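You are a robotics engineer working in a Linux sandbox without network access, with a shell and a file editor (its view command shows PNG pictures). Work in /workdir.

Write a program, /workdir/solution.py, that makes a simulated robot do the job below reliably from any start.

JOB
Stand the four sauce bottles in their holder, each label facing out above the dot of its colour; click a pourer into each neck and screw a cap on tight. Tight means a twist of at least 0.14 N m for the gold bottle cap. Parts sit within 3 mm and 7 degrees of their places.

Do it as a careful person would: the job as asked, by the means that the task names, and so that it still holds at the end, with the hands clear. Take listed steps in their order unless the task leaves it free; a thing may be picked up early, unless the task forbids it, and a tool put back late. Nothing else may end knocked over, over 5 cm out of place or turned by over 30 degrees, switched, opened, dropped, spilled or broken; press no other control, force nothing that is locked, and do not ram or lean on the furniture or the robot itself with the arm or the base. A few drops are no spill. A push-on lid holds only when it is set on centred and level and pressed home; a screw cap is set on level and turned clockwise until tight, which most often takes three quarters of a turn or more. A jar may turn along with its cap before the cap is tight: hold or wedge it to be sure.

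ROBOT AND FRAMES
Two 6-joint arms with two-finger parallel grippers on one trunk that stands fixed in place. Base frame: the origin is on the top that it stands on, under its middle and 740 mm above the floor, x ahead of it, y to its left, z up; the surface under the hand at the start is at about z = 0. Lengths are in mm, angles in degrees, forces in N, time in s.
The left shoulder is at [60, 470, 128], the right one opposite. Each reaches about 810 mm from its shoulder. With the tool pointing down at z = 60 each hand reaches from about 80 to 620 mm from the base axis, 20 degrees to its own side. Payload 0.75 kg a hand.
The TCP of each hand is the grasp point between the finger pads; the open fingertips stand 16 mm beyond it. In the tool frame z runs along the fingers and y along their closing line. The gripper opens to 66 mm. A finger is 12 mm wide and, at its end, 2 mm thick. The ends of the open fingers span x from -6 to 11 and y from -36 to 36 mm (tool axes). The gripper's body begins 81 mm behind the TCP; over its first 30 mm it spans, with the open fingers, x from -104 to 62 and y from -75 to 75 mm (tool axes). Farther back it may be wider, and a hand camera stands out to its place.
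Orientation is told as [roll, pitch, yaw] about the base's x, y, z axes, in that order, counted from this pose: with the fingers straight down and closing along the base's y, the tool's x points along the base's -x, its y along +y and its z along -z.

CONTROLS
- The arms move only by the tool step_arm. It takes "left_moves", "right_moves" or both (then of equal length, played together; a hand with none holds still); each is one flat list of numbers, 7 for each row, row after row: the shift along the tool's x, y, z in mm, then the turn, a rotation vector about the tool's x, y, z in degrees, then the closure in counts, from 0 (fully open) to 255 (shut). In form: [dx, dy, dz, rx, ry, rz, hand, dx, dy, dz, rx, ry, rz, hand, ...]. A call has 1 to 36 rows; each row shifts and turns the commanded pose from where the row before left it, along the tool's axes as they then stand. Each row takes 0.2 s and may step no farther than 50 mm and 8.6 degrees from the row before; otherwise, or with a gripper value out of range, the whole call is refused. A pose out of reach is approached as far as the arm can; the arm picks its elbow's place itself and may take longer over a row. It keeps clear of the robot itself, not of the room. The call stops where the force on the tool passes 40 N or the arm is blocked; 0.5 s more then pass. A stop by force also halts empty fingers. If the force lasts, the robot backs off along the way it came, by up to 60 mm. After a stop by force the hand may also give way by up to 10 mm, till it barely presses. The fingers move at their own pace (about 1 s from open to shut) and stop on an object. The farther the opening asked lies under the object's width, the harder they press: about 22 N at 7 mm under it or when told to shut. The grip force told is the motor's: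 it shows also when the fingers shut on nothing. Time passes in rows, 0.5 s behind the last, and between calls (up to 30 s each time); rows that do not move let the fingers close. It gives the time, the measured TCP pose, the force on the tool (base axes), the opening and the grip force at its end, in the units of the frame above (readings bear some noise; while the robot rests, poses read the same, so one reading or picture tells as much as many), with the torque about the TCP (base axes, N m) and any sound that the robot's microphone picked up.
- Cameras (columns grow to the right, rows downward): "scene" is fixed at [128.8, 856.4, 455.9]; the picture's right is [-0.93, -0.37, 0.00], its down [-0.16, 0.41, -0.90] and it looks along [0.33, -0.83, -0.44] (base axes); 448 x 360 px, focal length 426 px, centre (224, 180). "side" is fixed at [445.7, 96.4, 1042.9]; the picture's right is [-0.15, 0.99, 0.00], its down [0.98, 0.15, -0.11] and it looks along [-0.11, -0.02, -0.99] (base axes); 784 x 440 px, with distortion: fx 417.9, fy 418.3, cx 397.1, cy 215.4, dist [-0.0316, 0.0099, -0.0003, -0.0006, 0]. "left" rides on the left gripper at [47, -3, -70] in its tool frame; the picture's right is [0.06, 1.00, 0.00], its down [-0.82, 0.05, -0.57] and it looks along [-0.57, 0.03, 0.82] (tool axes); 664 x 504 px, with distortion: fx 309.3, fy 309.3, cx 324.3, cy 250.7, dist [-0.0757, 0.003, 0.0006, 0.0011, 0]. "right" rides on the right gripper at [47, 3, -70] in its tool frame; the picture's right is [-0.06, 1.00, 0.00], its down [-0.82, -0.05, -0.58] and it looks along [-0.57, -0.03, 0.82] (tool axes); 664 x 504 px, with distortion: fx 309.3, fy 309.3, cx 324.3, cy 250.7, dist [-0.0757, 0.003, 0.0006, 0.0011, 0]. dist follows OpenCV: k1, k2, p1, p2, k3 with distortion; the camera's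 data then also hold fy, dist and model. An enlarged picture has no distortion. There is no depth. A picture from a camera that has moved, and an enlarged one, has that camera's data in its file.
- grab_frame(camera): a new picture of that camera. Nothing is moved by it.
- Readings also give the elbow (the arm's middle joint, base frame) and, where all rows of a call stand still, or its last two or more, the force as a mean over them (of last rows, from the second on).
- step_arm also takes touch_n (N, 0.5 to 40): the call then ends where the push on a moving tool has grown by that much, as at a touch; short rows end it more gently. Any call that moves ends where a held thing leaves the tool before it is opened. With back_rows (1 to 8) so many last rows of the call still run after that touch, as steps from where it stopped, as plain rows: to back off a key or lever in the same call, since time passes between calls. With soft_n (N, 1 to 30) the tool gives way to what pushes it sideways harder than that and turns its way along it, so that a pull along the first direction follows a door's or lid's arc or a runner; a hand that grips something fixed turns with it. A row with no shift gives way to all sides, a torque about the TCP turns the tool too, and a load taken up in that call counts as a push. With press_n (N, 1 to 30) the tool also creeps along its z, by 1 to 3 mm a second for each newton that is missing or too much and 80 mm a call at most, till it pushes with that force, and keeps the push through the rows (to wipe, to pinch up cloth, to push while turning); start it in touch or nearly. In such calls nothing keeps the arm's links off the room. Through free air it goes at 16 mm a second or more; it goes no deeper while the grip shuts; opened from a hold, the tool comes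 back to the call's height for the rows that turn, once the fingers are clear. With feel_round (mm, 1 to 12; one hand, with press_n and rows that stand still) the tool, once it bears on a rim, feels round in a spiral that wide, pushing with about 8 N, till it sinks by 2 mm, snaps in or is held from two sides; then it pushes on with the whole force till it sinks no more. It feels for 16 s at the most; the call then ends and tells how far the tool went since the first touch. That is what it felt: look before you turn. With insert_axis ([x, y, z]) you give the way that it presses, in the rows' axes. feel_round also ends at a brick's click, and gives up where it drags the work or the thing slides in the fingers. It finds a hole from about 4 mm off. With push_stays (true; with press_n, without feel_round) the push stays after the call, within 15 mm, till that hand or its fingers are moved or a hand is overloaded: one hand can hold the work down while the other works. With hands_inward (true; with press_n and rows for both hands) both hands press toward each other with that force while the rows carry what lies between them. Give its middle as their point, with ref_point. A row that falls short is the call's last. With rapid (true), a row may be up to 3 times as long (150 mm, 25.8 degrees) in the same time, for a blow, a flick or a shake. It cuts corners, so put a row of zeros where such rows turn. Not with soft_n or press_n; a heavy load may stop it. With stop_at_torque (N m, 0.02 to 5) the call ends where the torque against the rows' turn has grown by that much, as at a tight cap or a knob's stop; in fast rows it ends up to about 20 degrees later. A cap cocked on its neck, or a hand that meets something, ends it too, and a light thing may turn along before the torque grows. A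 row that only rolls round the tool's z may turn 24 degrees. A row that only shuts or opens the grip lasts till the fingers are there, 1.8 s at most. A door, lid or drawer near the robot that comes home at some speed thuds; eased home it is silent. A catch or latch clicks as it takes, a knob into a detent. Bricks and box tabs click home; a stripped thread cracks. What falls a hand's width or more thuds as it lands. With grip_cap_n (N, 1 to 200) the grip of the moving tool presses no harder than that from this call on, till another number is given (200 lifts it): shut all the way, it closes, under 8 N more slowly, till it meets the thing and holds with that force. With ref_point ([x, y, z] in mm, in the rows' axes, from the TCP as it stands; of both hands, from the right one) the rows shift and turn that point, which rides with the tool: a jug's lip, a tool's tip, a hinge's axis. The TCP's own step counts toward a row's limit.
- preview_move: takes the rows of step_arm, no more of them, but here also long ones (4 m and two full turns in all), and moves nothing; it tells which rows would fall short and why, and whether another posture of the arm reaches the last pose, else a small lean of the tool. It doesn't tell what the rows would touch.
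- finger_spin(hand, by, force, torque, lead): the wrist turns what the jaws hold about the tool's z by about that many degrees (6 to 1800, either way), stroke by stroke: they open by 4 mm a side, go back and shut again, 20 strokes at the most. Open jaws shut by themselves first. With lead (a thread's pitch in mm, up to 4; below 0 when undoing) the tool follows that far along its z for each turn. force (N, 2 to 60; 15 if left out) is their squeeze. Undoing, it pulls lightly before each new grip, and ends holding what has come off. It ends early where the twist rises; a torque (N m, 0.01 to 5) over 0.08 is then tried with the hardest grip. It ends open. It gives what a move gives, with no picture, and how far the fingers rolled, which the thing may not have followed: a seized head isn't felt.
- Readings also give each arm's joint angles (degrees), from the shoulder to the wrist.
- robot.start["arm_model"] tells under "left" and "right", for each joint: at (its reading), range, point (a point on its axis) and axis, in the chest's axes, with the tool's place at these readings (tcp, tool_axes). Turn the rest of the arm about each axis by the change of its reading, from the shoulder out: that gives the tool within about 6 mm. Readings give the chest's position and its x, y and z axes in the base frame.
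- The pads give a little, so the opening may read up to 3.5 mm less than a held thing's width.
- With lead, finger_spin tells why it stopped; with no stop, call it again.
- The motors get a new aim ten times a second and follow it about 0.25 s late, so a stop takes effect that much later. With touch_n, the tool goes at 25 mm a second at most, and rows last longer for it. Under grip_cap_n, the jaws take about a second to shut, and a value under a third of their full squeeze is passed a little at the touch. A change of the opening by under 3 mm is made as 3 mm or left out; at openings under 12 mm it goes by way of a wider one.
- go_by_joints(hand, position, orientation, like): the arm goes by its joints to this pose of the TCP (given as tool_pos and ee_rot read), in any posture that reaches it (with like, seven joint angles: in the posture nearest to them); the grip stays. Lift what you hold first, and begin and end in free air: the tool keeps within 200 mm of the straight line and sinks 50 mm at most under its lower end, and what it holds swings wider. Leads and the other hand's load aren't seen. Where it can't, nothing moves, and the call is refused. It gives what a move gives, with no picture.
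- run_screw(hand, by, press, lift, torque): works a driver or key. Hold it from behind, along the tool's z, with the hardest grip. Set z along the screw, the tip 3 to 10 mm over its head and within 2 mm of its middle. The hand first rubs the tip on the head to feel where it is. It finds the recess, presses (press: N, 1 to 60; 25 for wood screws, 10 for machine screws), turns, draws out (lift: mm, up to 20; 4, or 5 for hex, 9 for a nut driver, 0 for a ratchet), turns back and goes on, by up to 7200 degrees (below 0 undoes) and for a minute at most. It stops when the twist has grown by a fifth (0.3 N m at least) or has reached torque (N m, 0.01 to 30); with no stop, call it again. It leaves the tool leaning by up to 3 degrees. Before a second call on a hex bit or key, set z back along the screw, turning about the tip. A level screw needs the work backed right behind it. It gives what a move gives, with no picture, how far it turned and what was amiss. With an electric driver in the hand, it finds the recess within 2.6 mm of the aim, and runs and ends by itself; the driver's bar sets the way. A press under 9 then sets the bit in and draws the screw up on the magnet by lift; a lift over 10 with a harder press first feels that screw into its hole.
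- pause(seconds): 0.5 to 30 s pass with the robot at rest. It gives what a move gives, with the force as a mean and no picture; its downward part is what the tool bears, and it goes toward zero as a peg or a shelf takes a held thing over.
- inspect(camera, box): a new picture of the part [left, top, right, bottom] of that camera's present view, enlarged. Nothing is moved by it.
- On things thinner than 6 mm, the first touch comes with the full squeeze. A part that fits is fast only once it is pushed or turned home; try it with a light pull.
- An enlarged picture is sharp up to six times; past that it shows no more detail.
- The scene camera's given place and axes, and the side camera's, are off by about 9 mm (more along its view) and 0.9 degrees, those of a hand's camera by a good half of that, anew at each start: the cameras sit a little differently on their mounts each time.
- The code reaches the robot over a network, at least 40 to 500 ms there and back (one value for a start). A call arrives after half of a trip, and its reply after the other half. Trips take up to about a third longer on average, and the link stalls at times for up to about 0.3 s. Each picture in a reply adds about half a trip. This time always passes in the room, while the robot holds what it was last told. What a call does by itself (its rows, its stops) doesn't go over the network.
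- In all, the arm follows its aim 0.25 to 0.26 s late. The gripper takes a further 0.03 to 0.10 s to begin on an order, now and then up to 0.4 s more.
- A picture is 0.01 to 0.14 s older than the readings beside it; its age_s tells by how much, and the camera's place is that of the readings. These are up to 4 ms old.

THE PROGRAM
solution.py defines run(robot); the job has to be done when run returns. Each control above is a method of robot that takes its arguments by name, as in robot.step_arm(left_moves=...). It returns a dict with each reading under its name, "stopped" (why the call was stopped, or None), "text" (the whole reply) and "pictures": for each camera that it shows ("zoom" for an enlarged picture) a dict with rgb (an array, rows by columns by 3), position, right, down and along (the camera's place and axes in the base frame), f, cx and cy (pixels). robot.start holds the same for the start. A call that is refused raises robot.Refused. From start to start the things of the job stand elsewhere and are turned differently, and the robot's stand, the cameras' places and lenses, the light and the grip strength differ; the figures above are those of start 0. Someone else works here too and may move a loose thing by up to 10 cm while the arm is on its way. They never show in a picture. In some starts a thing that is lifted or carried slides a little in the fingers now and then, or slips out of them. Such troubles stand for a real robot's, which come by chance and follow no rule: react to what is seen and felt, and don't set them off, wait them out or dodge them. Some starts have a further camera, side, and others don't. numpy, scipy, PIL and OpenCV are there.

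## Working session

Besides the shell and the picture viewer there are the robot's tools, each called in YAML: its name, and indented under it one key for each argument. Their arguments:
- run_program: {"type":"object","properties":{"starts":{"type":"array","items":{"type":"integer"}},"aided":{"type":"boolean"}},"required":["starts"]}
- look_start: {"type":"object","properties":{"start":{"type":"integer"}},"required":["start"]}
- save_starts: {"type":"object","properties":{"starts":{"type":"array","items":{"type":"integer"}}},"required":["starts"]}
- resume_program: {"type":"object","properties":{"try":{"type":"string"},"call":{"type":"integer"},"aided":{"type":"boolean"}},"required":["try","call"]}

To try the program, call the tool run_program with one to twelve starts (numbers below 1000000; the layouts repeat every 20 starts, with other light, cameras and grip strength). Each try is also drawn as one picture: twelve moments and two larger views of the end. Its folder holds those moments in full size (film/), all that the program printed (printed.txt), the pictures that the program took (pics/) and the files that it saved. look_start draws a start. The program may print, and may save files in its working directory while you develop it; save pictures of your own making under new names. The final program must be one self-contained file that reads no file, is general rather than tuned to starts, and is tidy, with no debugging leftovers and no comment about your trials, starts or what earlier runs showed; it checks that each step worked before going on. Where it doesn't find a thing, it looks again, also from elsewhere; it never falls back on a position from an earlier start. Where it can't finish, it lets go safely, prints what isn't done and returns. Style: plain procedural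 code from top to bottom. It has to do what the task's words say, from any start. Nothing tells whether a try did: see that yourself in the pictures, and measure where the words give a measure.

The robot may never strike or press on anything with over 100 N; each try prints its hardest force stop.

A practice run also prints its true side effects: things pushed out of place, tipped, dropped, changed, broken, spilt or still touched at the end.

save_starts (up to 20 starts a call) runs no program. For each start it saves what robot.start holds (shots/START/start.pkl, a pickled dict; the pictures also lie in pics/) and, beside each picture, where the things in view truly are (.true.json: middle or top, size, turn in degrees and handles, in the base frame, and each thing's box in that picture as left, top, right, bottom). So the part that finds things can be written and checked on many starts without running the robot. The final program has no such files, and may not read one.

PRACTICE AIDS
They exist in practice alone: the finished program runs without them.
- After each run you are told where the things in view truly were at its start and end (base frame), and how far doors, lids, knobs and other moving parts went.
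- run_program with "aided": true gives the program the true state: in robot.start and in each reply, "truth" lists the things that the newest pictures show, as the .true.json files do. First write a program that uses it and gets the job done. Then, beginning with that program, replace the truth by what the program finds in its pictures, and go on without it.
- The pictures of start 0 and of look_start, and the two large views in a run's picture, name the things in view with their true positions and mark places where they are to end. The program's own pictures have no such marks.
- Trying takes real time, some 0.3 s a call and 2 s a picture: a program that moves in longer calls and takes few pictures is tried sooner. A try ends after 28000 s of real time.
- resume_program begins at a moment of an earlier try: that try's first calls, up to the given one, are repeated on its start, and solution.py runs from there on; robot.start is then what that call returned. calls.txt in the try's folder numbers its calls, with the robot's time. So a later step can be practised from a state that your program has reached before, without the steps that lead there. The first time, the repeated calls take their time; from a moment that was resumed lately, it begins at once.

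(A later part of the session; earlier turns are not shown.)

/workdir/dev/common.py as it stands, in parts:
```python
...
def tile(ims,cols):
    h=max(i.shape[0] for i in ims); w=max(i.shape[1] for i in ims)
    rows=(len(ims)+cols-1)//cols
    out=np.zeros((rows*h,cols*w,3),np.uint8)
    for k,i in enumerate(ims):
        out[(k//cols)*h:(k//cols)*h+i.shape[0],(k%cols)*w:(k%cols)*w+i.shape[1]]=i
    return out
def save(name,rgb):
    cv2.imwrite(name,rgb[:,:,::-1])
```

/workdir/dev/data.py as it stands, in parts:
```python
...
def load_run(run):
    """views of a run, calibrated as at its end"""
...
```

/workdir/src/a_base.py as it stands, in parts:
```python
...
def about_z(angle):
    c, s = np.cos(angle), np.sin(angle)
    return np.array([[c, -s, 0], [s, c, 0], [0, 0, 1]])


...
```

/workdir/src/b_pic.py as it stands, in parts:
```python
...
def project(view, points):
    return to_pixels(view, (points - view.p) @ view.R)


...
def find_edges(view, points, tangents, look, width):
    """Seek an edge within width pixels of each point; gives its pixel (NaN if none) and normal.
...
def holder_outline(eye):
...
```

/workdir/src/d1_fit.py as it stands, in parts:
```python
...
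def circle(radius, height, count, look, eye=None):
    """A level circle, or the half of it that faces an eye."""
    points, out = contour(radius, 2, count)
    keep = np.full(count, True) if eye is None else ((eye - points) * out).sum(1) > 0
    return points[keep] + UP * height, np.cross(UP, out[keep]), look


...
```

run_program:
  starts: [13,5,3]
  aided: true

```text
start 13: the program ran to its end; ended at 1680 s after 735 calls; force stops 0; side effects: none; picture: runs/015_start13/film.png
truly, at the start (base frame, mm): oak bottle holder middle [273.0, 7.0, 16.0], turned 19.0 degrees; chocolate sauce bottle middle [542.0, -233.0, 52.0], turned 23.0 degrees; raspberry sauce bottle middle [425.0, 401.0, 52.0], turned 46.0 degrees; lemon sauce bottle middle [302.0, -131.0, 52.0], turned -92.0 degrees; blueberry sauce bottle middle [337.0, 219.0, 52.0], turned 26.0 degrees; white pourer middle [471.0, 204.0, 12.0], turned -178.0 degrees; white pourer middle [359.0, 339.0, 12.0], turned 67.0 degrees; white pourer middle [186.0, 404.0, 12.0], turned -9.0 degrees; white pourer middle [496.0, 480.0, 12.0], turned 79.0 degrees; gold bottle cap middle [455.0, -295.0, 16.0], turned 48.0 degrees; gold bottle cap middle [305.0, -213.0, 16.0], turned -49.0 degrees; gold bottle cap middle [389.0, -275.0, 16.0], turned 130.0 degrees; gold bottle cap middle [493.0, -161.0, 16.0], turned 11.0 degrees; bottling leaflet middle [618.0, 153.0, 133.0], turned -90.0 degrees
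truly, at the end (base frame, mm): oak bottle holder middle [283.0, -3.0, 16.0], turned 31.0 degrees; chocolate sauce bottle middle [187.0, -60.0, 62.0], turned 30.0 degrees; raspberry sauce bottle middle [251.0, -22.0, 62.0], turned 32.0 degrees; lemon sauce bottle middle [219.0, 96.0, 52.0], turned 104.0 degrees; blueberry sauce bottle middle [379.0, 54.0, 62.0], turned 30.0 degrees; white pourer middle [471.0, 204.0, 12.0], turned -178.0 degrees; white pourer middle [359.0, 339.0, 12.0], turned 67.0 degrees; white pourer middle [186.0, 404.0, 12.0], turned -9.0 degrees; white pourer middle [496.0, 480.0, 12.0], turned 79.0 degrees; gold bottle cap middle [455.0, -295.0, 16.0], turned 48.0 degrees; gold bottle cap middle [305.0, -213.0, 16.0], turned -49.0 degrees; gold bottle cap middle [389.0, -275.0, 16.0], turned 130.0 degrees; gold bottle cap middle [493.0, -161.0, 16.0], turned 11.0 degrees
Not done: the pourer at the brown dot, the cap at the brown dot, the pourer at the red dot, the cap at the red dot, the bottle at the yellow dot, the pourer at the yellow dot, the cap at the yellow dot, the pourer at the blue dot, the cap at the blue dot - last trouble: a holder is not where it was
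troubles: ['a holder is not where it was', 'a holder is not where it was', 'a holder is not where it was', 'a holder is not where it was', 'a holder is not where it was', 'a holder is not where it was', 'a holder is not where it was', 'a holder is not where it was', 'a holder is not where it was', 'a holder is not where it was', 'a holder is not where it was', 'a holder is not where it was', 'a holder is not where it was', 'a holder is not where it was']

start 5: the program ran to its end; ended at 1500 s after 618 calls; force stops 0; side effects: none; picture: runs/015_start5/film.png
truly, at the start (base frame, mm): oak bottle holder middle [334.0, 142.0, 16.0], turned -91.0 degrees; chocolate sauce bottle middle [342.0, -154.0, 52.0], turned 172.0 degrees; raspberry sauce bottle middle [110.0, 264.0, 52.0], turned 37.0 degrees; lemon sauce bottle middle [417.0, 41.0, 52.0], turned -27.0 degrees; blueberry sauce bottle middle [426.0, 427.0, 52.0], turned -140.0 degrees; white pourer middle [418.0, 167.0, 12.0], turned -126.0 degrees; white pourer middle [243.0, 188.0, 12.0], turned 129.0 degrees; white pourer middle [143.0, 178.0, 12.0], turned -36.0 degrees; white pourer middle [261.0, 320.0, 12.0], turned -156.0 degrees; gold bottle cap middle [365.0, -318.0, 16.0], turned 179.0 degrees; gold bottle cap middle [476.0, -173.0, 16.0], turned -14.0 degrees; gold bottle cap middle [264.0, -176.0, 16.0], turned -48.0 degrees; gold bottle cap middle [233.0, -19.0, 16.0], turned -124.0 degrees; bottling leaflet middle [615.0, 118.0, 133.0], turned -91.0 degrees
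truly, at the end (base frame, mm): oak bottle holder middle [334.0, 142.0, 16.0], turned -91.0 degrees; chocolate sauce bottle middle [342.0, -154.0, 52.0], turned 172.0 degrees; raspberry sauce bottle middle [110.0, 264.0, 52.0], turned 37.0 degrees; lemon sauce bottle middle [219.0, 82.0, 52.0], turned -76.0 degrees; blueberry sauce bottle middle [332.0, 32.0, 62.0], turned -91.0 degrees; white pourer middle [418.0, 167.0, 12.0], turned -126.0 degrees; white pourer middle [243.0, 188.0, 12.0], turned 129.0 degrees; white pourer middle [143.0, 178.0, 12.0], turned -36.0 degrees; white pourer middle [261.0, 320.0, 12.0], turned -156.0 degrees; gold bottle cap middle [365.0, -318.0, 16.0], turned 179.0 degrees; gold bottle cap middle [476.0, -173.0, 16.0], turned -14.0 degrees; gold bottle cap middle [264.0, -176.0, 16.0], turned -48.0 degrees; gold bottle cap middle [233.0, -19.0, 16.0], turned -124.0 degrees
Not done: the bottle at the brown dot, the pourer at the brown dot, the cap at the brown dot, the bottle at the red dot, the pourer at the red dot, the cap at the red dot, the bottle at the yellow dot, the pourer at the yellow dot, the cap at the yellow dot, the pourer at the blue dot, the cap at the blue dot - last trouble: a holder is not where it was
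troubles: ['there is no room for the hand at a bottle', 'a holder is not where it was', 'a holder is not where it was', 'a holder is not where it was', 'a holder is not where it was', 'a holder is not where it was', 'a holder is not where it was', 'a holder is not where it was', 'a holder is not where it was', 'a holder is not where it was', 'a holder is not where it was', 'a holder is not where it was', 'a holder is not where it was', 'a holder is not where it was']

start 3: the program ran to its end; ended at 1684 s after 715 calls; force stops 0; side effects: none; picture: runs/015_start3/film.png
truly, at the start (base frame, mm): oak bottle holder middle [266.0, -60.0, 16.0], turned 91.0 degrees; chocolate sauce bottle middle [409.0, -2.0, 52.0], turned -138.0 degrees; raspberry sauce bottle middle [379.0, 154.0, 52.0], turned 72.0 degrees; lemon sauce bottle middle [411.0, -266.0, 52.0], turned -98.0 degrees; blueberry sauce bottle middle [439.0, 297.0, 52.0], turned 12.0 degrees; white pourer middle [287.0, 300.0, 12.0], turned -70.0 degrees; white pourer middle [157.0, 85.0, 12.0], turned -51.0 degrees; white pourer middle [542.0, 238.0, 12.0], turned 168.0 degrees; white pourer middle [397.0, 68.0, 12.0], turned -7.0 degrees; gold bottle cap middle [475.0, -351.0, 16.0], turned 147.0 degrees; gold bottle cap middle [313.0, -276.0, 16.0], turned -110.0 degrees; gold bottle cap middle [391.0, -110.0, 16.0], turned -74.0 degrees; gold bottle cap middle [386.0, -366.0, 16.0], turned -39.0 degrees
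truly, at the end (base frame, mm): oak bottle holder middle [266.0, -60.0, 16.0], turned 91.0 degrees; chocolate sauce bottle middle [408.0, -206.0, 52.0], turned -151.0 degrees; raspberry sauce bottle middle [376.0, 147.0, 52.0], turned 52.0 degrees; lemon sauce bottle middle [265.0, -24.0, 62.0], turned 92.0 degrees; blueberry sauce bottle middle [422.0, 222.0, 22.0], turned -14.0 degrees; white pourer middle [287.0, 300.0, 12.0], turned -70.0 degrees; white pourer middle [157.0, 85.0, 12.0], turned -51.0 degrees; white pourer middle [542.0, 238.0, 12.0], turned 168.0 degrees; white pourer middle [397.0, 68.0, 12.0], turned -7.0 degrees; gold bottle cap middle [475.0, -351.0, 16.0], turned 147.0 degrees; gold bottle cap middle [313.0, -276.0, 16.0], turned -110.0 degrees; gold bottle cap middle [391.0, -110.0, 16.0], turned -74.0 degrees; gold bottle cap middle [386.0, -366.0, 16.0], turned -39.0 degrees
Not done: the bottle at the brown dot, the pourer at the brown dot, the cap at the brown dot, the bottle at the red dot, the pourer at the red dot, the cap at the red dot, the pourer at the yellow dot, the cap at the yellow dot, the bottle at the blue dot, the pourer at the blue dot, the cap at the blue dot - last trouble: a holder is not where it was
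troubles: ['a holder is not where it was', 'a holder is not where it was', 'a holder is not where it was', 'a holder is not where it was', 'a holder is not where it was', 'a holder is not where it was', 'a holder is not where it was', 'a holder is not where it was', 'a holder is not where it was', 'a holder is not where it was', 'a holder is not where it was', 'the left arm was stopped: stopped in row 10 (left hand): the held thing left the tool; the commanded pose is now the measured one', 'a bottle is not where it was', 'a holder is not where it was']
```

```bash
cd /workdir && head -120 runs/015_start13/say.txt | cut -c1-220
```

```text
45 survey [279.11   7.34   0.  ] 18.98 shift [6.11 0.34 0.  ]
45 stock p(0,0) h(279,7) l(528,152) b(308,-131) b(431,401) b(343,219) b(547,-235) p(191,404) p(477,205) p(364,340) p(502,481) c(461,-296) c(499,-163) c(395,-277) c(312,-213)
45 dots 18.98 [0 1 2 3]
45 == done [0 0 0 0] clock 97.20
45 PICK holder right [279.11   7.34   0.  ] lean 0 cost 6
48   locate holder [279.18   7.66  -0.15] [243 0.90] err [ 0.1  0.3 -0.2] tilt 0 dyaw 0
50   locate holder [279.     7.62   0.2 ] [153 0.57] err [-0.1  0.3  0.2] tilt 0 dyaw 0
51   trim [-1.   -0.22 -0.32] 0
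52   closed 29.00 33.00
59   let go at [289.52  -3.47  -1.24] [6.10 10.70 -4.20]
63   locate holder [289.75  -3.26  -0.1 ] [230 0.85] err [ 0.6 -0.6 -0.1] tilt 0 dyaw -0
63 == done [0 0 0 0] clock 155.30
67 label [ 307.61 -130.75   -0.  ] [ 0.43 -1.2   0.    0.  ] [ 0.35 -1.41] err [-0.5 -0.1 -0. ] tilt 0 dyaw 0
72 label [430.63 403.3    0.  ] [ 0.6 -0.6 -0.6 -0.6] [1.15 0.2 ] err [-0.5  2.   0. ] tilt 0 dyaw 0
74 label [343.86 220.41   0.  ] [ 0.6  0.   0.  -0.6] [-0.27  0.76] err [0.8 1.1 0. ] tilt 0 dyaw 0
77 label [ 545.46 -240.97    0.  ] [ 0.6  0.   0.  -0.6] [ 0.47 -0.04] err [-2.6 -8.3  0. ] tilt 0 dyaw 0
77 PICK bottle left [343.86 220.41   0.  ] lean 0 cost 3
80   locate bottle [343.08 219.01   0.  ] 0.93 err [-0.  -0.3  0. ] tilt 0 dyaw 1
82   locate bottle [343.2  218.94   1.28] 0.92 err [ 0.1 -0.4  1.3] tilt 0 dyaw 1
84   trim [0.14 0.01 1.41] 1
85   closed 42.50 33.00
88   in hand [ 2.09 -0.21 65.09] lean 0.9 0.74 w 42.50 at [384.63  51.29  94.73] err [ 0.5 -1.1  0.7] tilt 1 dyaw 0
88   locate holder [289.44  -2.99   0.15] [111 0.44] err [ 0.3 -0.3  0.1] tilt 0 dyaw -0
90   in hand [ 2.13 -0.21 65.11] lean 0.5 0.69 w 42.50 at [385.6   54.1   37.86] err [-0.5 -0.2  0.9] tilt 1 dyaw 0
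90   locate holder [289.59  -2.8   -0.01] [73 0.31] err [ 0.5 -0.1 -0. ] tilt 0 dyaw -0
93   trim [-0.87 -0.03  0.04] 3
95   in hand [ 2.25 -0.19 65.09] lean 0.2 0.68 w 42.50 at [385.14  53.24  10.29] err [ 0.  -1.1  0.3] tilt 0 dyaw 1
95   let go at [385.14  53.24  10.29] None
99   locate bottle [385.08  54.5    9.99] 0.96 err [-0.   0.2 -0. ] tilt 0 dyaw 1
102 label [383.55  43.88   9.99] [ 0.85  0.    0.   -0.6 ] [-0.21  0.71] err [ -1.6 -10.5  -0. ] tilt 0 dyaw 1
102 == done [0 0 0 1] clock 242.40
102 PICK bottle left [430.63 403.3    0.  ] lean 0 cost 3
105   locate bottle [430.07 401.53   0.  ] 0.94 err [-1.   0.2  0. ] tilt 0 dyaw -1
107   locate bottle [430.36 401.54   1.43] 0.95 err [-0.7  0.2  1.4] tilt 0 dyaw -0
110   trim [ 0.59 -0.01  2.7 ] 2
111   closed 42.60 32.50
114   in hand [ 1.43  0.81 63.86] lean 0.4 0.73 w 42.60 at [258.46 -23.78  94.73] err [ 1.4 -1.1  0.7] tilt 1 dyaw -0
114   locate holder [290.15  -3.57   0.01] [124 0.48] err [ 1.  -0.9  0. ] tilt 0 dyaw -1
116   in hand [ 1.33  0.79 63.78] lean 0.4 0.78 w 42.60 at [258.74 -22.06  39.9 ] err [ 1.6 -0.4  0.9] tilt 1 dyaw -1
116   locate holder [290.1   -3.45   0.2 ] [99 0.39] err [ 1.  -0.8  0.2] tilt 0 dyaw -1
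116   trim [-0.55 -0.12  2.29] 0
118   in hand [ 0.54  0.83 63.59] lean 0.7 0.67 w 42.60 at [260.02 -22.66  10.68] err [ 1.9 -1.   0.7] tilt 1 dyaw -1
118   let go at [260.02 -22.66  10.68] None
122   locate bottle [257.82 -22.26  10.2 ] 0.97 err [ 0.7 -0.6  0.2] tilt 0 dyaw -1
125 label [255.53 -32.71  10.2 ] [ 0.85  0.    0.   -0.6 ] [1.29 0.22] err [ -1.6 -11.    0.2] tilt 0 dyaw -0
125 == done [0 1 0 1] clock 295.20
125 PICK bottle right [ 545.46 -240.97    0.  ] lean 0 cost 4
127   locate bottle [ 547.44 -234.83    0.  ] 0.85 err [-0.7 -2.2  0. ] tilt 0 dyaw -1
129   locate bottle [ 547.59 -234.27    0.03] 0.88 err [-0.5 -1.6  0. ] tilt 0 dyaw 0
132   trim [0.77 0.18 1.72] 2
133   closed 42.50 32.60
136   in hand [ 2.51 -0.13 75.07] lean 0.6 0.74 w 42.50 at [193.47 -63.24  79.23] err [ 0.4 -0.6  1.2] tilt 1 dyaw 0
136   locate holder [288.55  -3.23   0.92] [64 0.30] err [-0.6 -0.6  0.9] tilt 0 dyaw -0
138   in hand [ 2.48 -0.12 75.08] lean 0.4 0.73 w 42.50 at [191.23 -62.69  41.63] err [ 0.1 -0.   0.6] tilt 1 dyaw 1
138   locate holder [289.18  -2.8    0.33] [82 0.41] err [ 0.1 -0.1  0.3] tilt 0 dyaw -0
143   trim [0.91 0.36 0.39] 5
145   in hand [ 2.53 -0.11 75.05] lean 0.1 0.75 w 42.50 at [193.94 -59.63  10.87] err [0.8 0.  0.9] tilt 1 dyaw 1
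145   let go at [193.94 -59.63  10.87] None
149   locate bottle [193.34 -60.38  10.33] 0.88 err [ 0.2 -0.7  0.3] tilt 0 dyaw 1
151 label [193.09 -60.24  10.33] [ 0.85  0.    0.   -0.6 ] [ 0.49 -0.11] err [-0.  -0.6  0.3] tilt 0 dyaw 2
151 == done [1 1 0 1] clock 346.50
151 PICK bottle right [ 307.61 -130.75   -0.  ] lean 0 cost 3
153   locate bottle [ 307.61 -131.28   -0.  ] 0.77 err [-0.5 -0.6 -0. ] tilt 0 dyaw 0
155   locate bottle [ 307.83 -131.12    1.01] 0.72 err [-0.3 -0.5  1. ] tilt 0 dyaw 0
156   trim [ 0.25 -0.01  0.3 ] 0
157   closed 42.50 33.00
157 SET DOWN [240.  80.   0.]
160   in hand [ 1.07 -0.18 66.22] lean 0.7 0.72 w 42.50 at [239.79  78.28  32.38] err [ 0.7 -0.1  1.4] tilt 1 dyaw 0
161   let go at [239.44  78.26   0.65] [5.30 12.90 16.20]
164 == done [1 1 0 1] clock 378.80
164 PICK bottle left [239.44  78.26   0.  ] lean 0 cost 4
167   locate bottle [239.94  78.34   0.  ] 0.97 err [ 0.8 -0.   0. ] tilt 0 dyaw 1
169   locate bottle [239.91  78.26   0.55] 0.96 err [ 0.8 -0.1  0.5] tilt 0 dyaw 1
170   trim [-0.15 -0.83  1.58] 0
171   closed 42.50 32.60
174   in hand [ 1.53  0.04 64.11] lean 0.8 0.45 w 42.50 at [319.85  14.54  87.18] err [-1.3  0.2  0.2] tilt 0 dyaw 0
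174 TROUBLE a holder is not where it was 0.45 [27 0.12]
174 == done [1 1 0 1] clock 404.20
174 SET DOWN [225.  95.   0.]
177   in hand [ 1.58  0.18 64.12] lean 0.3 0.64 w 42.50 at [222.73  96.99  32.83] err [-0.4 -1.4  0.8] tilt 1 dyaw 0
178   let go at [222.81  97.53   0.54] [1.00 -2.60 18.20]
206 stock p(0,0) h(290,-4) l(528,152) b(258,-23) b(386,52) b(195,-61) b(222,98) p(365,340) p(477,205) p(501,481) p(191,404) c(499,-163) c(462,-296) c(312,-213) c(395,-277)
206 PICK bottle left [222.44  97.81   0.  ] lean 0 cost 4
209   locate bottle [222.7   98.12   0.  ] 0.98 err [ 0.6 -0.2  0. ] tilt 0 dyaw 0
211   locate bottle [222.42  98.12   1.37] 0.95 err [ 0.3 -0.2  1.4] tilt 0 dyaw 0
212   trim [-0.29 -0.82 -1.82] 0
213   closed 42.60 32.90
216   in hand [ 0.7  -0.15 67.29] lean 0.7 0.43 w 42.60 at [319.74  15.07  84.82] err [-1.4 -0.3  0.8] tilt 0 dyaw 1
216 TROUBLE a holder is not where it was 0.43 [26 0.12]
216 == done [1 1 0 1] clock 497.40
216 SET DOWN [225.  95.   0.]
219   in hand [ 1.37 -0.07 67.35] lean 0.8 0.69 w 42.60 at [224.71  97.13  31.39] err [-0.4 -0.2  1.4] tilt 1 dyaw 1
220   let go at [224.72  95.12   0.62] [0.90 -2.20 20.90]
248 stock p(0,0) h(290,-4) l(528,152) b(258,-23) b(385,52) b(194,-61) b(225,95) p(365,340) p(477,205) p(191,404) p(501,481) c(499,-163) c(462,-296) c(312,-213) c(394,-277)
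248 PICK bottle left [224.58  94.86   0.  ] lean 0 cost 4
251   locate bottle [225.05  95.22   0.  ] 0.98 err [-0.1 -0.1  0. ] tilt 0 dyaw 0
253   locate bottle [224.76  95.33   1.31] 0.93 err [-0.4 -0.   1.3] tilt 0 dyaw 1
257   trim [ 0.39  0.2  -0.46] 3
258   closed 42.60 33.00
261   in hand [ 1.39  0.18 67.64] lean 1.4 0.42 w 42.60 at [319.98  15.22  83.05] err [-1.1 -1.1  0.1] tilt 1 dyaw 1
261 TROUBLE a holder is not where it was 0.42 [24 0.11]
261 == done [1 1 0 1] clock 594.30
261 SET DOWN [225.  95.   0.]
264   in hand [ 1.36  0.25 67.66] lean 0.2 0.68 w 42.60 at [226.63  96.61  33.69] err [ 0.5 -1.7  0.7] tilt 0 dyaw 1
265   let go at [223.7   94.89   0.78] [2.20 -3.90 17.70]
293 stock p(0,0) h(290,-4) l(528,152) b(259,-23) b(386,52) b(195,-61) b(223,96) p(366,340) p(477,204) p(191,404) p(501,481) c(500,-163) c(462,-296) c(312,-213) c(394,-277)
293 PICK bottle left [223.45  95.73   0.  ] lean 0 cost 4
296   locate bottle [223.11  95.89   0.  ] 0.98 err [ 0.  -0.5  0. ] tilt 0 dyaw 0
298   locate bottle [223.14  95.87   0.51] 0.96 err [ 0.  -0.5  0.5] tilt 0 dyaw 0
300   trim [0.73 0.52 1.55] 1
301   closed 42.60 33.00
304   in hand [ 3.34 -0.15 64.17] lean 0.6 0.41 w 42.60 at [325.41  15.81  87.26] err [ 0.3 -0.5  1.3] tilt 1 dyaw 1
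304 TROUBLE a holder is not where it was 0.41 [27 0.12]
304 == done [1 1 0 1] clock 690.30
304 SET DOWN [225.  95.   0.]
307   in hand [ 3.14 -0.13 64.28] lean 0.3 0.65 w 42.50 at [222.89  95.8   34.6 ] err [-0.2 -0.5  1.6] tilt 0 dyaw 1
308   let go at [225.2   95.15   0.78] [1.30 -2.90 17.40]
336 stock p(0,0) h(290,-4) l(528,152) b(258,-23) b(386,52) b(195,-61) b(226,95) p(364,340) p(477,205) p(191,404) p(504,481) c(499,-162) c(462,-295) c(394,-277) c(312,-214)
336 PICK bottle left [225.77  94.73   0.  ] lean 0 cost 4
339   locate bottle [225.9   94.97   0.  ] 0.98 err [ 0.8 -0.4  0. ] tilt 0 dyaw 1
```

View /workdir/runs/015_start13/film.png

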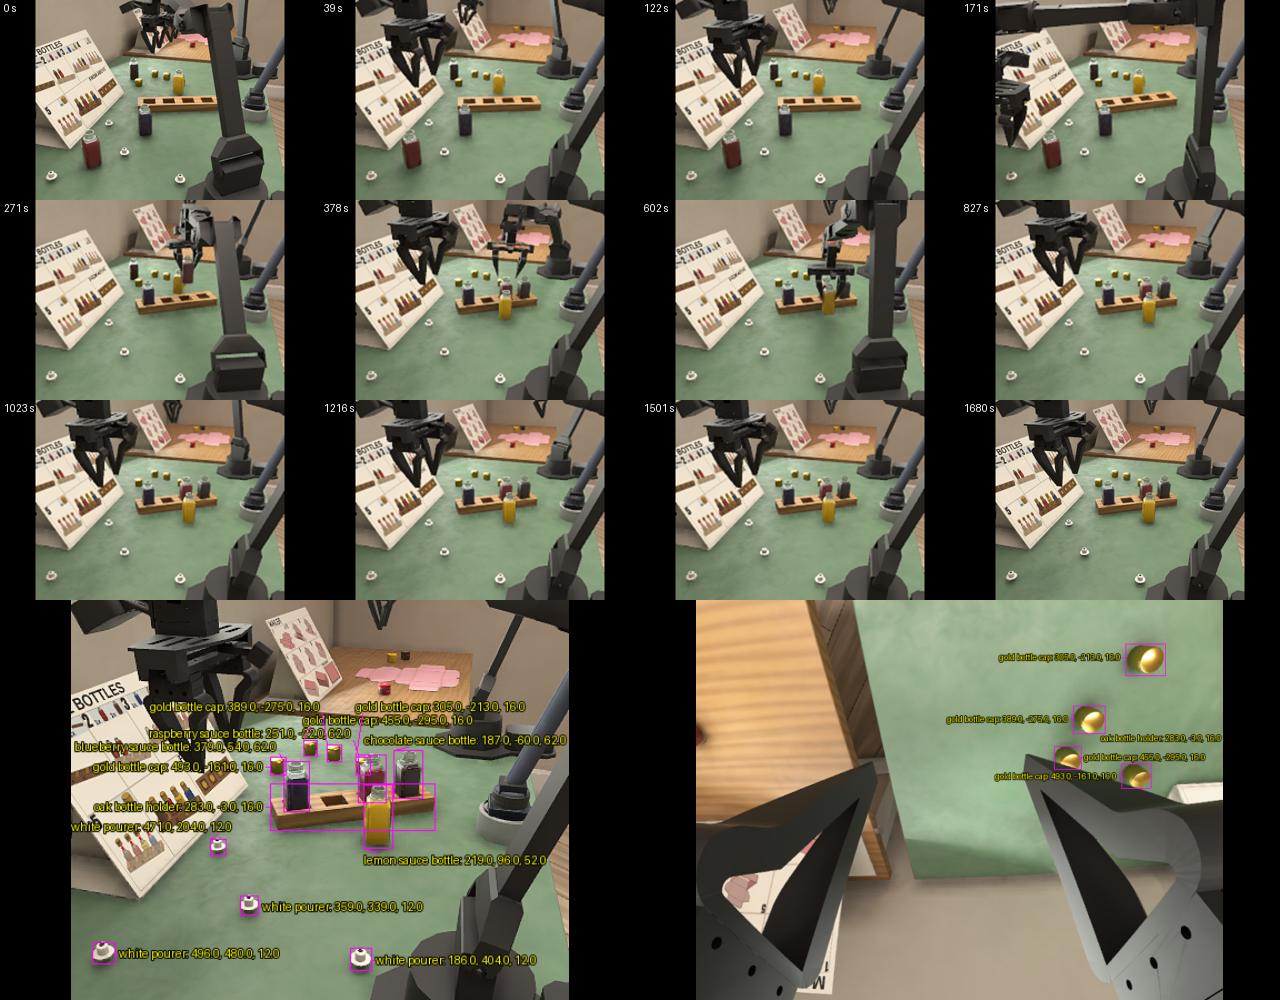

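```bash
cd /workdir && tail -1 runs/015_start*/say.txt; head -60 runs/015_start5/say.txt | cut -c1-200; echo; grep -n -A14 -B14 "left the tool" runs/015_start3/say.txt | cut -c1-260 | head -90
```

```text
47 survey [340.14 141.37   0.  ] 89.29 shift [ 6.14 -0.63  0.  ]
47 stock p(0,0) h(340,141) l(528,119) b(116,262) b(422,41) b(432,426) b(349,-155) p(149,177) p(267,319) p(249,187) p(424,166) c(482,-175) c(372,-319) c(241,-19) c(271,-177)
49 dots 269.29 [0 1 2 3]
49 == done [0 0 0 0] clock 129.10
49 == done [0 0 0 0] clock 129.10
51 label [118.62 262.02   0.  ] [ 0.6 -0.6  0.   0. ] [1.39 0.28] err [ 2.5 -1.3  0. ] tilt 0 dyaw 1
56 label [423.22  41.49   0.  ] [ 0.37 -0.6  -0.6  -0.6 ] [ 0.35 -1.42] err [0.1 1.1 0. ] tilt 0 dyaw -1
59 label [430.98 425.62  -0.  ] [ 0.55  0.    0.   -0.6 ] [-0.32  0.71] err [-1.2 -0.7 -0. ] tilt 0 dyaw -1
65 label [ 347.95 -152.65    0.  ] [ 0.6 -1.2 -0.6  0. ] [ 0.58 -0.2 ] err [-0.2  2.   0. ] tilt 0 dyaw -1
65 PICK bottle left [430.98 425.62  -0.  ] lean 0 cost 4
67   locate bottle [431.06 425.61   0.  ] 0.90 err [-1.1 -0.8  0. ] tilt 0 dyaw 0
69   locate bottle [431.14 425.68   1.23] 0.90 err [-1.  -0.7  1.2] tilt 0 dyaw 0
70   trim [-0.7  -0.6   1.31] 0
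71   closed 42.40 33.30
74   in hand [ 1.63 -0.   64.52] lean 0.7 0.58 w 42.40 at [336.76  29.86  84.29] err [-0.4  0.5  0.3] tilt 1 dyaw 0
74   locate holder [340.06 141.72  -0.13] [135 0.54] err [-0.1  0.3 -0.1] tilt 0 dyaw 0
76   in hand [ 2.32 -0.05 65.45] lean 0.8 0.50 w 42.40 at [336.83  30.51  37.82] err [-0.3  0.1 -0.2] tilt 1 dyaw 0
76   locate holder [340.85 141.32   0.1 ] [120 0.48] err [ 0.7 -0.   0.1] tilt 0 dyaw 0
80   trim [0.27 0.71 0.05] 4
82   in hand [ 2.47 -0.04 64.28] lean 0.2 0.66 w 42.40 at [339.13  30.75  10.7 ] err [-0.  -0.6  0.7] tilt 0 dyaw 0
82   let go at [339.13  30.75  10.7 ] None
86   locate bottle [338.36  31.27  10.1 ] 0.89 err [ 0.2 -0.1  0.1] tilt 0 dyaw 0
88 label [338.19  30.72  10.1 ] [0.78 0.   0.   0.  ] [-0.26  0.72] err [ 0.1 -0.7  0.1] tilt 0 dyaw 1
88 == done [0 0 0 1] clock 221.20
88 PICK bottle left [118.62 262.02   0.  ] lean 0 cost 8
90   locate bottle [115.28 262.32  -0.  ] 0.93 err [-0.9 -1.  -0. ] tilt 0 dyaw 2
90 TROUBLE there is no room for the hand at a bottle 1.00 [56 1.00]
90 == done [0 0 0 1] clock 225.10
90 PICK bottle left [423.22  41.49   0.  ] lean 0 cost 4
92   locate bottle [423.05  40.62   0.  ] 0.93 err [-0.1  0.3  0. ] tilt 0 dyaw -1
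94   locate bottle [422.86  40.63   1.44] 0.95 err [-0.3  0.3  1.4] tilt 0 dyaw -1
95   trim [-1.11  0.13  0.47] 0
96   closed 42.60 32.50
99   in hand [ 3.74 -0.39 66.29] lean 1.4 0.55 w 42.60 at [340.39 106.3   84.72] err [-1.7  0.9 -1.3] tilt 1 dyaw -1
99 TROUBLE a holder is not where it was 0.55 [19 0.09]
99 == done [0 0 0 1] clock 247.10
99 SET DOWN [225.  80.   0.]
102   in hand [ 4.08 -0.37 66.31] lean 0.4 0.55 w 42.60 at [221.36  81.42  33.51] err [-0.8 -1.  -1.5] tilt 1 dyaw -1
103   let go at [223.05  82.81  -1.88] [-0.80 -3.50 9.60]
131 stock p(0,0) h(340,142) l(528,119) b(339,31) b(116,262) b(349,-155) b(223,82) p(149,177) p(267,319) p(249,187) p(424,166) c(481,-175) c(372,-320) c(241,-20) c(270,-177)
131 PICK bottle left [223.1   82.32  -0.  ] lean 0 cost 4
134   locate bottle [224.01  82.66   0.  ] 0.97 err [-0.1  0.3  0. ] tilt 0 dyaw 0
136   locate bottle [223.58  82.96   0.73] 0.93 err [-0.6  0.6  0.7] tilt 0 dyaw 0
137   trim [-0.7  -0.94  1.63] 0
138   closed 42.60 32.80
141   in hand [ 1.19 -0.1  64.79] lean 0.6 0.67 w 42.40 at [338.55 103.52  88.93] err [-0.6 -0.8  0.9] tilt 1 dyaw 0
141 TROUBLE a holder is not where it was 0.67 [22 0.10]
141 == done [0 0 0 1] clock 346.80
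141 SET DOWN [225.  80.   0.]
144   in hand [ 0.98 -0.09 64.85] lean 0.2 0.69 w 42.40 at [226.13  78.37  34.13] err [-0.  -0.   0.1] tilt 1 dyaw 1
145   let go at [225.82  80.58  -0.36] [1.00 -4.10 15.20]
173 stock p(0,0) h(340,142) l(528,119) b(339,31) b(116,261) b(349,-155) b(225,80) p(149,176) p(267,319) p(249,187) p(424,166) c(482,-174) c(373,-319) c(241,-20) c(271,-177)
173 PICK bottle left [224.92  80.3   -0.  ] lean 0 cost 4
176   locate bottle [225.57  81.17   0.  ] 0.95 err [-0.6 -0.2  0. ] tilt 0 dyaw 1
178   locate bottle [225.33  81.34   0.51] 0.95 err [-0.8 -0.   0.5] tilt 0 dyaw 1
179   trim [ 0.18 -0.69 -1.11] 0
180   closed 42.40 32.20
183   in hand [ 0.52 -0.26 67.79] lean 0.6 0.69 w 42.40 at [343.39 104.21  84.63] err [-0.7 -1.2  0.6] tilt 0 dyaw 0
183 TROUBLE a holder is not where it was 0.69 [22 0.10]
183 == done [0 0 0 1] clock 446.00

148-517   trim [-0.52  0.47 -1.24] 0
149-518   closed 42.60 26.90
150-521   in hand [ 2.39 -0.31 66.78] lean 0.8 0.61 w 42.60 at [273.63  48.68  86.63] err [-0.9  0.5  1.6] tilt 1 dyaw -1
151-521 TROUBLE a holder is not where it was 0.61 [31 0.14]
152-521 == done [0 0 1 0] clock 1250.90
153-521 SET DOWN [450. 290.   0.]
154-524   in hand [ 2.16 -0.33 66.8 ] lean 0.2 0.66 w 42.60 at [450.78 292.15  32.47] err [-0.8  0.   4.5] tilt 1 dyaw -0
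155-525   let go at [449.22 291.83   4.11] [0.90 1.10 20.90]
156-553 stock p(0,0) h(276,-63) l(516,-22) b(276,-26) b(386,152) b(448,293) b(417,-4) p(164,82) p(295,298) p(552,237) p(405,66) c(400,-112) c(322,-277) c(484,-353) c(395,-367)
157-553 PICK bottle left [448.13 293.42   0.  ] lean 0 cost 4
158-556   locate bottle [449.1  291.69   0.  ] 0.94 err [-0.5  0.5  0. ] tilt 0 dyaw -1
159-558   locate bottle [447.87 292.43   3.57] 0.98 err [-1.7  1.3  3.6] tilt 0 dyaw 1
160-564   trim [ 0.21 -0.63  0.31] 5
161-565   closed 42.60 27.40
162:566   step {} roll 5 foot [449.46 290.39 161.03] tq 0.02 w 0.00 stopped in row 10 (left hand): the held thing left the tool; the commanded pose is now the measured one
163:566 TROUBLE the left arm was stopped: stopped in row 10 (left hand): the held thing left the tool; the commanded pose is now the measured one 0.98 [56 0.66]
164-566 == done [0 0 1 0] clock 1347.90
165-566   let go at [449.46 290.39 161.03] [3.60 -1.90 2.60]
166-619 stock p(0,0) h(277,-63) l(516,-22) b(276,-26) b(383,145) b(417,-4) b(424,647) p(295,297) p(164,82) p(552,237) p(406,67) c(400,-113) c(323,-277) c(484,-352) c(396,-368)
167-625 label [383.61 146.65   0.  ] [ 0.6 -0.6 -0.6 -0.6] [1.3  0.23] err [-1.   1.5  0. ] tilt 0 dyaw 0
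168-630 TROUBLE a bottle is not where it was None None
169-630 == done [0 0 1 0] clock 1486.40
170-681 stock p(0,0) h(276,-65) l(516,-22) b(276,-28) b(384,145) b(417,-4) p(295,298) p(165,83) p(551,237) p(406,66) c(400,-113) c(323,-277) c(484,-352) c(396,-368)
171-681 PICK bottle right [416.92  -4.23   0.  ] lean 7 cost 3
172-683   locate bottle [417.63  -3.38   0.  ] 1.00 err [0.1 0.5 0. ] tilt 0 dyaw -2
173-685   locate bottle [417.51  -3.67   1.25] 1.00 err [-0.1  0.2  1.2] tilt 0 dyaw -2
174-690   trim [ 0.54 -0.06  1.08] 4
175-691   closed 42.60 27.10
176-691 SET DOWN [ 420. -205.    0.]
177-694   in hand [ 7.34  0.4  66.8 ] lean 0.6 0.74 w 42.60 at [ 420.83 -205.74   32.61] err [1.3 1.1 0.6] tilt 1 dyaw -1tail: option used in invalid context -- 1
```

```bash
cd /workdir && head -50 runs/015_start3/say.txt | cut -c1-200; ls runs/015_start13/pics | wc -l; cat dev/common.py
```

```text
46 survey [274.56 -61.86   0.  ] 90.94 shift [ 8.56 -1.86  0.  ]
46 stock p(0,0) h(275,-62) l(516,-22) b(446,297) b(420,-267) b(417,-4) b(387,152) p(295,298) p(165,82) p(405,67) p(551,237) c(400,-113) c(322,-277) c(484,-351) c(396,-367)
46 dots 90.94 [0 1 2 3]
46 == done [0 0 0 0] clock 93.40
46 == done [0 0 0 0] clock 93.40
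50 label [447.18 298.78   0.  ] [ 0.6 -0.6 -0.6 -0.6] [-0.28  0.78] err [-0.4  3.6  0. ] tilt 0 dyaw 1
55 label [ 420.02 -267.4    -0.  ] [ 0.37 -0.6   0.    0.  ] [ 0.32 -1.4 ] err [ 0.5  0.5 -0. ] tilt 0 dyaw -0
60 label [416.32  -6.2    0.  ] [ 0.56 -0.6  -0.6  -0.6 ] [ 0.54 -0.14] err [-1.2 -2.3  0. ] tilt 0 dyaw 0
65 label [386.03 156.89   0.  ] [ 0.6  -0.6  -0.6   0.21] [1.14 0.2 ] err [-1.5  4.7  0. ] tilt 0 dyaw -0
65 PICK bottle right [ 420.02 -267.4    -0.  ] lean 0 cost 4
67   locate bottle [ 420.62 -267.42   -0.  ] 0.91 err [ 1.1  0.4 -0. ] tilt 0 dyaw -2
69   locate bottle [ 420.51 -267.33    0.78] 0.91 err [1.  0.5 0.8] tilt 0 dyaw -2
70   trim [-0.33 -0.34  0.09] 0
71   closed 42.60 26.50
74   in hand [ 4.6   0.08 66.79] lean 0.5 0.54 w 42.60 at [276.04 -25.17  83.79] err [ 2.5 -0.3  0.8] tilt 1 dyaw -1
74   locate holder [274.54 -61.73  -0.2 ] [178 0.70] err [-0.   0.1 -0.2] tilt 0 dyaw 0
76   in hand [ 4.67  0.16 66.6 ] lean 0.3 0.52 w 42.60 at [273.52 -24.36  39.11] err [2.  0.5 1.1] tilt 1 dyaw -1
76   locate holder [275.28 -61.33  -0.14] [156 0.61] err [ 0.7  0.5 -0.1] tilt 0 dyaw -0
81   trim [ 0.74 -1.14 -2.05] 5
83   in hand [ 4.86  0.15 66.53] lean 0.3 0.55 w 42.60 at [276.59 -24.76  10.51] err [3.  0.1 0.5] tilt 1 dyaw -1
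83   let go at [276.59 -24.76  10.51] None
87   locate bottle [272.85 -26.41   9.86] 0.94 err [-0.7 -0.6 -0.1] tilt 0 dyaw -1
89 label [272.98 -25.2    9.86] [0.59 0.   0.   0.  ] [ 0.33 -1.32] err [-0.6  0.7 -0.1] tilt 0 dyaw 0
89 == done [0 0 1 0] clock 205.70
89 PICK bottle left [447.18 298.78   0.  ] lean 0 cost 4
92   locate bottle [446.06 296.5    0.  ] 0.91 err [-1.5  1.4  0. ] tilt 0 dyaw -2
94   locate bottle [445.69 296.36   3.53] 0.99 err [-1.9  1.2  3.5] tilt 0 dyaw -0
95   trim [-0.32 -0.44  1.04] 0
96   closed 42.60 26.80
99   in hand [ 3.08  0.16 63.85] lean 0.7 0.53 w 42.60 at [274.06  52.19  89.44] err [-1.5  0.1  2.4] tilt 1 dyaw 0
99 TROUBLE a holder is not where it was 0.53 [33 0.15]
99 == done [0 0 1 0] clock 229.60
99 SET DOWN [450. 290.   0.]
102   in hand [ 1.86  0.14 68.33] lean 0.0 0.71 w 42.60 at [449.15 290.63  28.75] err [-0.4  0.5  4.7] tilt 1 dyaw 0
103   let go at [448.64 290.55   4.42] [-0.20 -1.60 20.50]
131 stock p(0,0) h(276,-63) l(516,-22) b(276,-26) b(386,153) b(447,291) b(417,-5) p(165,82) p(295,298) p(551,237) p(405,67) c(400,-113) c(323,-277) c(484,-353) c(397,-367)
131 PICK bottle left [447.11 291.17   0.  ] lean 0 cost 4
134   locate bottle [447.47 289.53   0.  ] 0.96 err [-1.1  0.4  0. ] tilt 0 dyaw -1
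136   locate bottle [446.97 290.06   3.64] 0.97 err [-1.6  0.9  3.6] tilt 0 dyaw 0
137   trim [ 0.58  0.33 -0.32] 0
138   closed 42.60 26.30
141   in hand [ 1.49 -0.09 68.89] lean 0.8 0.63 w 42.60 at [274.3   49.59  84.63] err [-1.3  0.4  1.6] tilt 1 dyaw 0
141 TROUBLE a holder is not where it was 0.63 [32 0.15]
141 == done [0 0 1 0] clock 327.40
141 SET DOWN [450. 290.   0.]
144   in hand [ 1.15 -0.07 68.96] lean 0.1 0.71 w 42.60 at [450.14 291.8   33.03] err [-0.4  0.7  5. ] tilt 1 dyaw 0
145   let go at [449.19 291.2    4.27] [2.10 -0.20 18.40]
173 stock p(0,0) h(276,-63) l(516,-22) b(275,-26) b(386,153) b(448,292) b(416,-4) p(165,82) p(295,298) p(551,237) p(405,67) c(400,-113) c(322,-277) c(484,-353) c(396,-367)
173 PICK bottle left [447.75 292.25   0.  ] lean 0 cost 4
176   locate bottle [448.4  291.13   0.  ] 0.95 err [-1.2 -0.   0. ] tilt 0 dyaw -0
538
import pickle, json, glob, numpy as np, cv2
def load(n):
    s=pickle.load(open(f'/workdir/shots/{n}/start.pkl','rb'))
    things=[]
    for f in sorted(glob.glob(f'/workdir/shots/{n}/pics/*.true.json')):
        for t in json.load(open(f))['things']:
            if not any(t['name']==u['name'] and t['centre']==u['centre'] for u in things):
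                things.append(t)
    return s,things
def tile(ims,cols):
    h=max(i.shape[0] for i in ims); w=max(i.shape[1] for i in ims)
    rows=(len(ims)+cols-1)//cols
    out=np.zeros((rows*h,cols*w,3),np.uint8)
    for k,i in enumerate(ims):
        out[(k//cols)*h:(k//cols)*h+i.shape[0],(k%cols)*w:(k%cols)*w+i.shape[1]]=i
    return out
def save(name,rgb):
    cv2.imwrite(name,rgb[:,:,::-1])
```

```bash
cd /workdir && cat > /tmp/a1.py <<'E'
exec(open('/workdir/dev/data.py').read())
ims=[]
for run,ns in (('015_start13',(88,136,174)),('015_start5',(74,99,141)),('015_start3',(74,99,521))):
    job,views=load_run(run)
    for v in views:
        if v.n in ns:
            h=[t for t in v.truth if t.kind=='holder'][0]
            im=cv2.imread(v.file)[:,:,::-1].copy()
            R=about_z(h.yaw)
            for pts,t,look in holder_outline(R.T@(v.p-h.p)):
                if not len(pts): continue
                P=h.p+pts@R.T
                e,_=find_edges(v,P,t@R.T,look,3)
                for u,ee in zip(project(v,P),e):
                    if abs(u).max()<2000: cv2.circle(im,tuple(int(x) for x in u),2,(0,255,0) if np.isfinite(ee[0]) else (255,0,0),-1)
            ims.append(cv2.resize(im,None,fx=.75,fy=.75))
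save('/workdir/view/a.png',tile(ims,3))
E
time python3 /tmp/a1.py; for s in 13 5 3; do tail -n1 runs/015_start$s/say.txt; done
```

```text
735 real 1941.55 cpu 258.33
618 real 1725.29 cpu 296.69
715 real 2027.16 cpu 412.47
real	1m24.919s
user	0m32.882s
sys	0m51.742s
```

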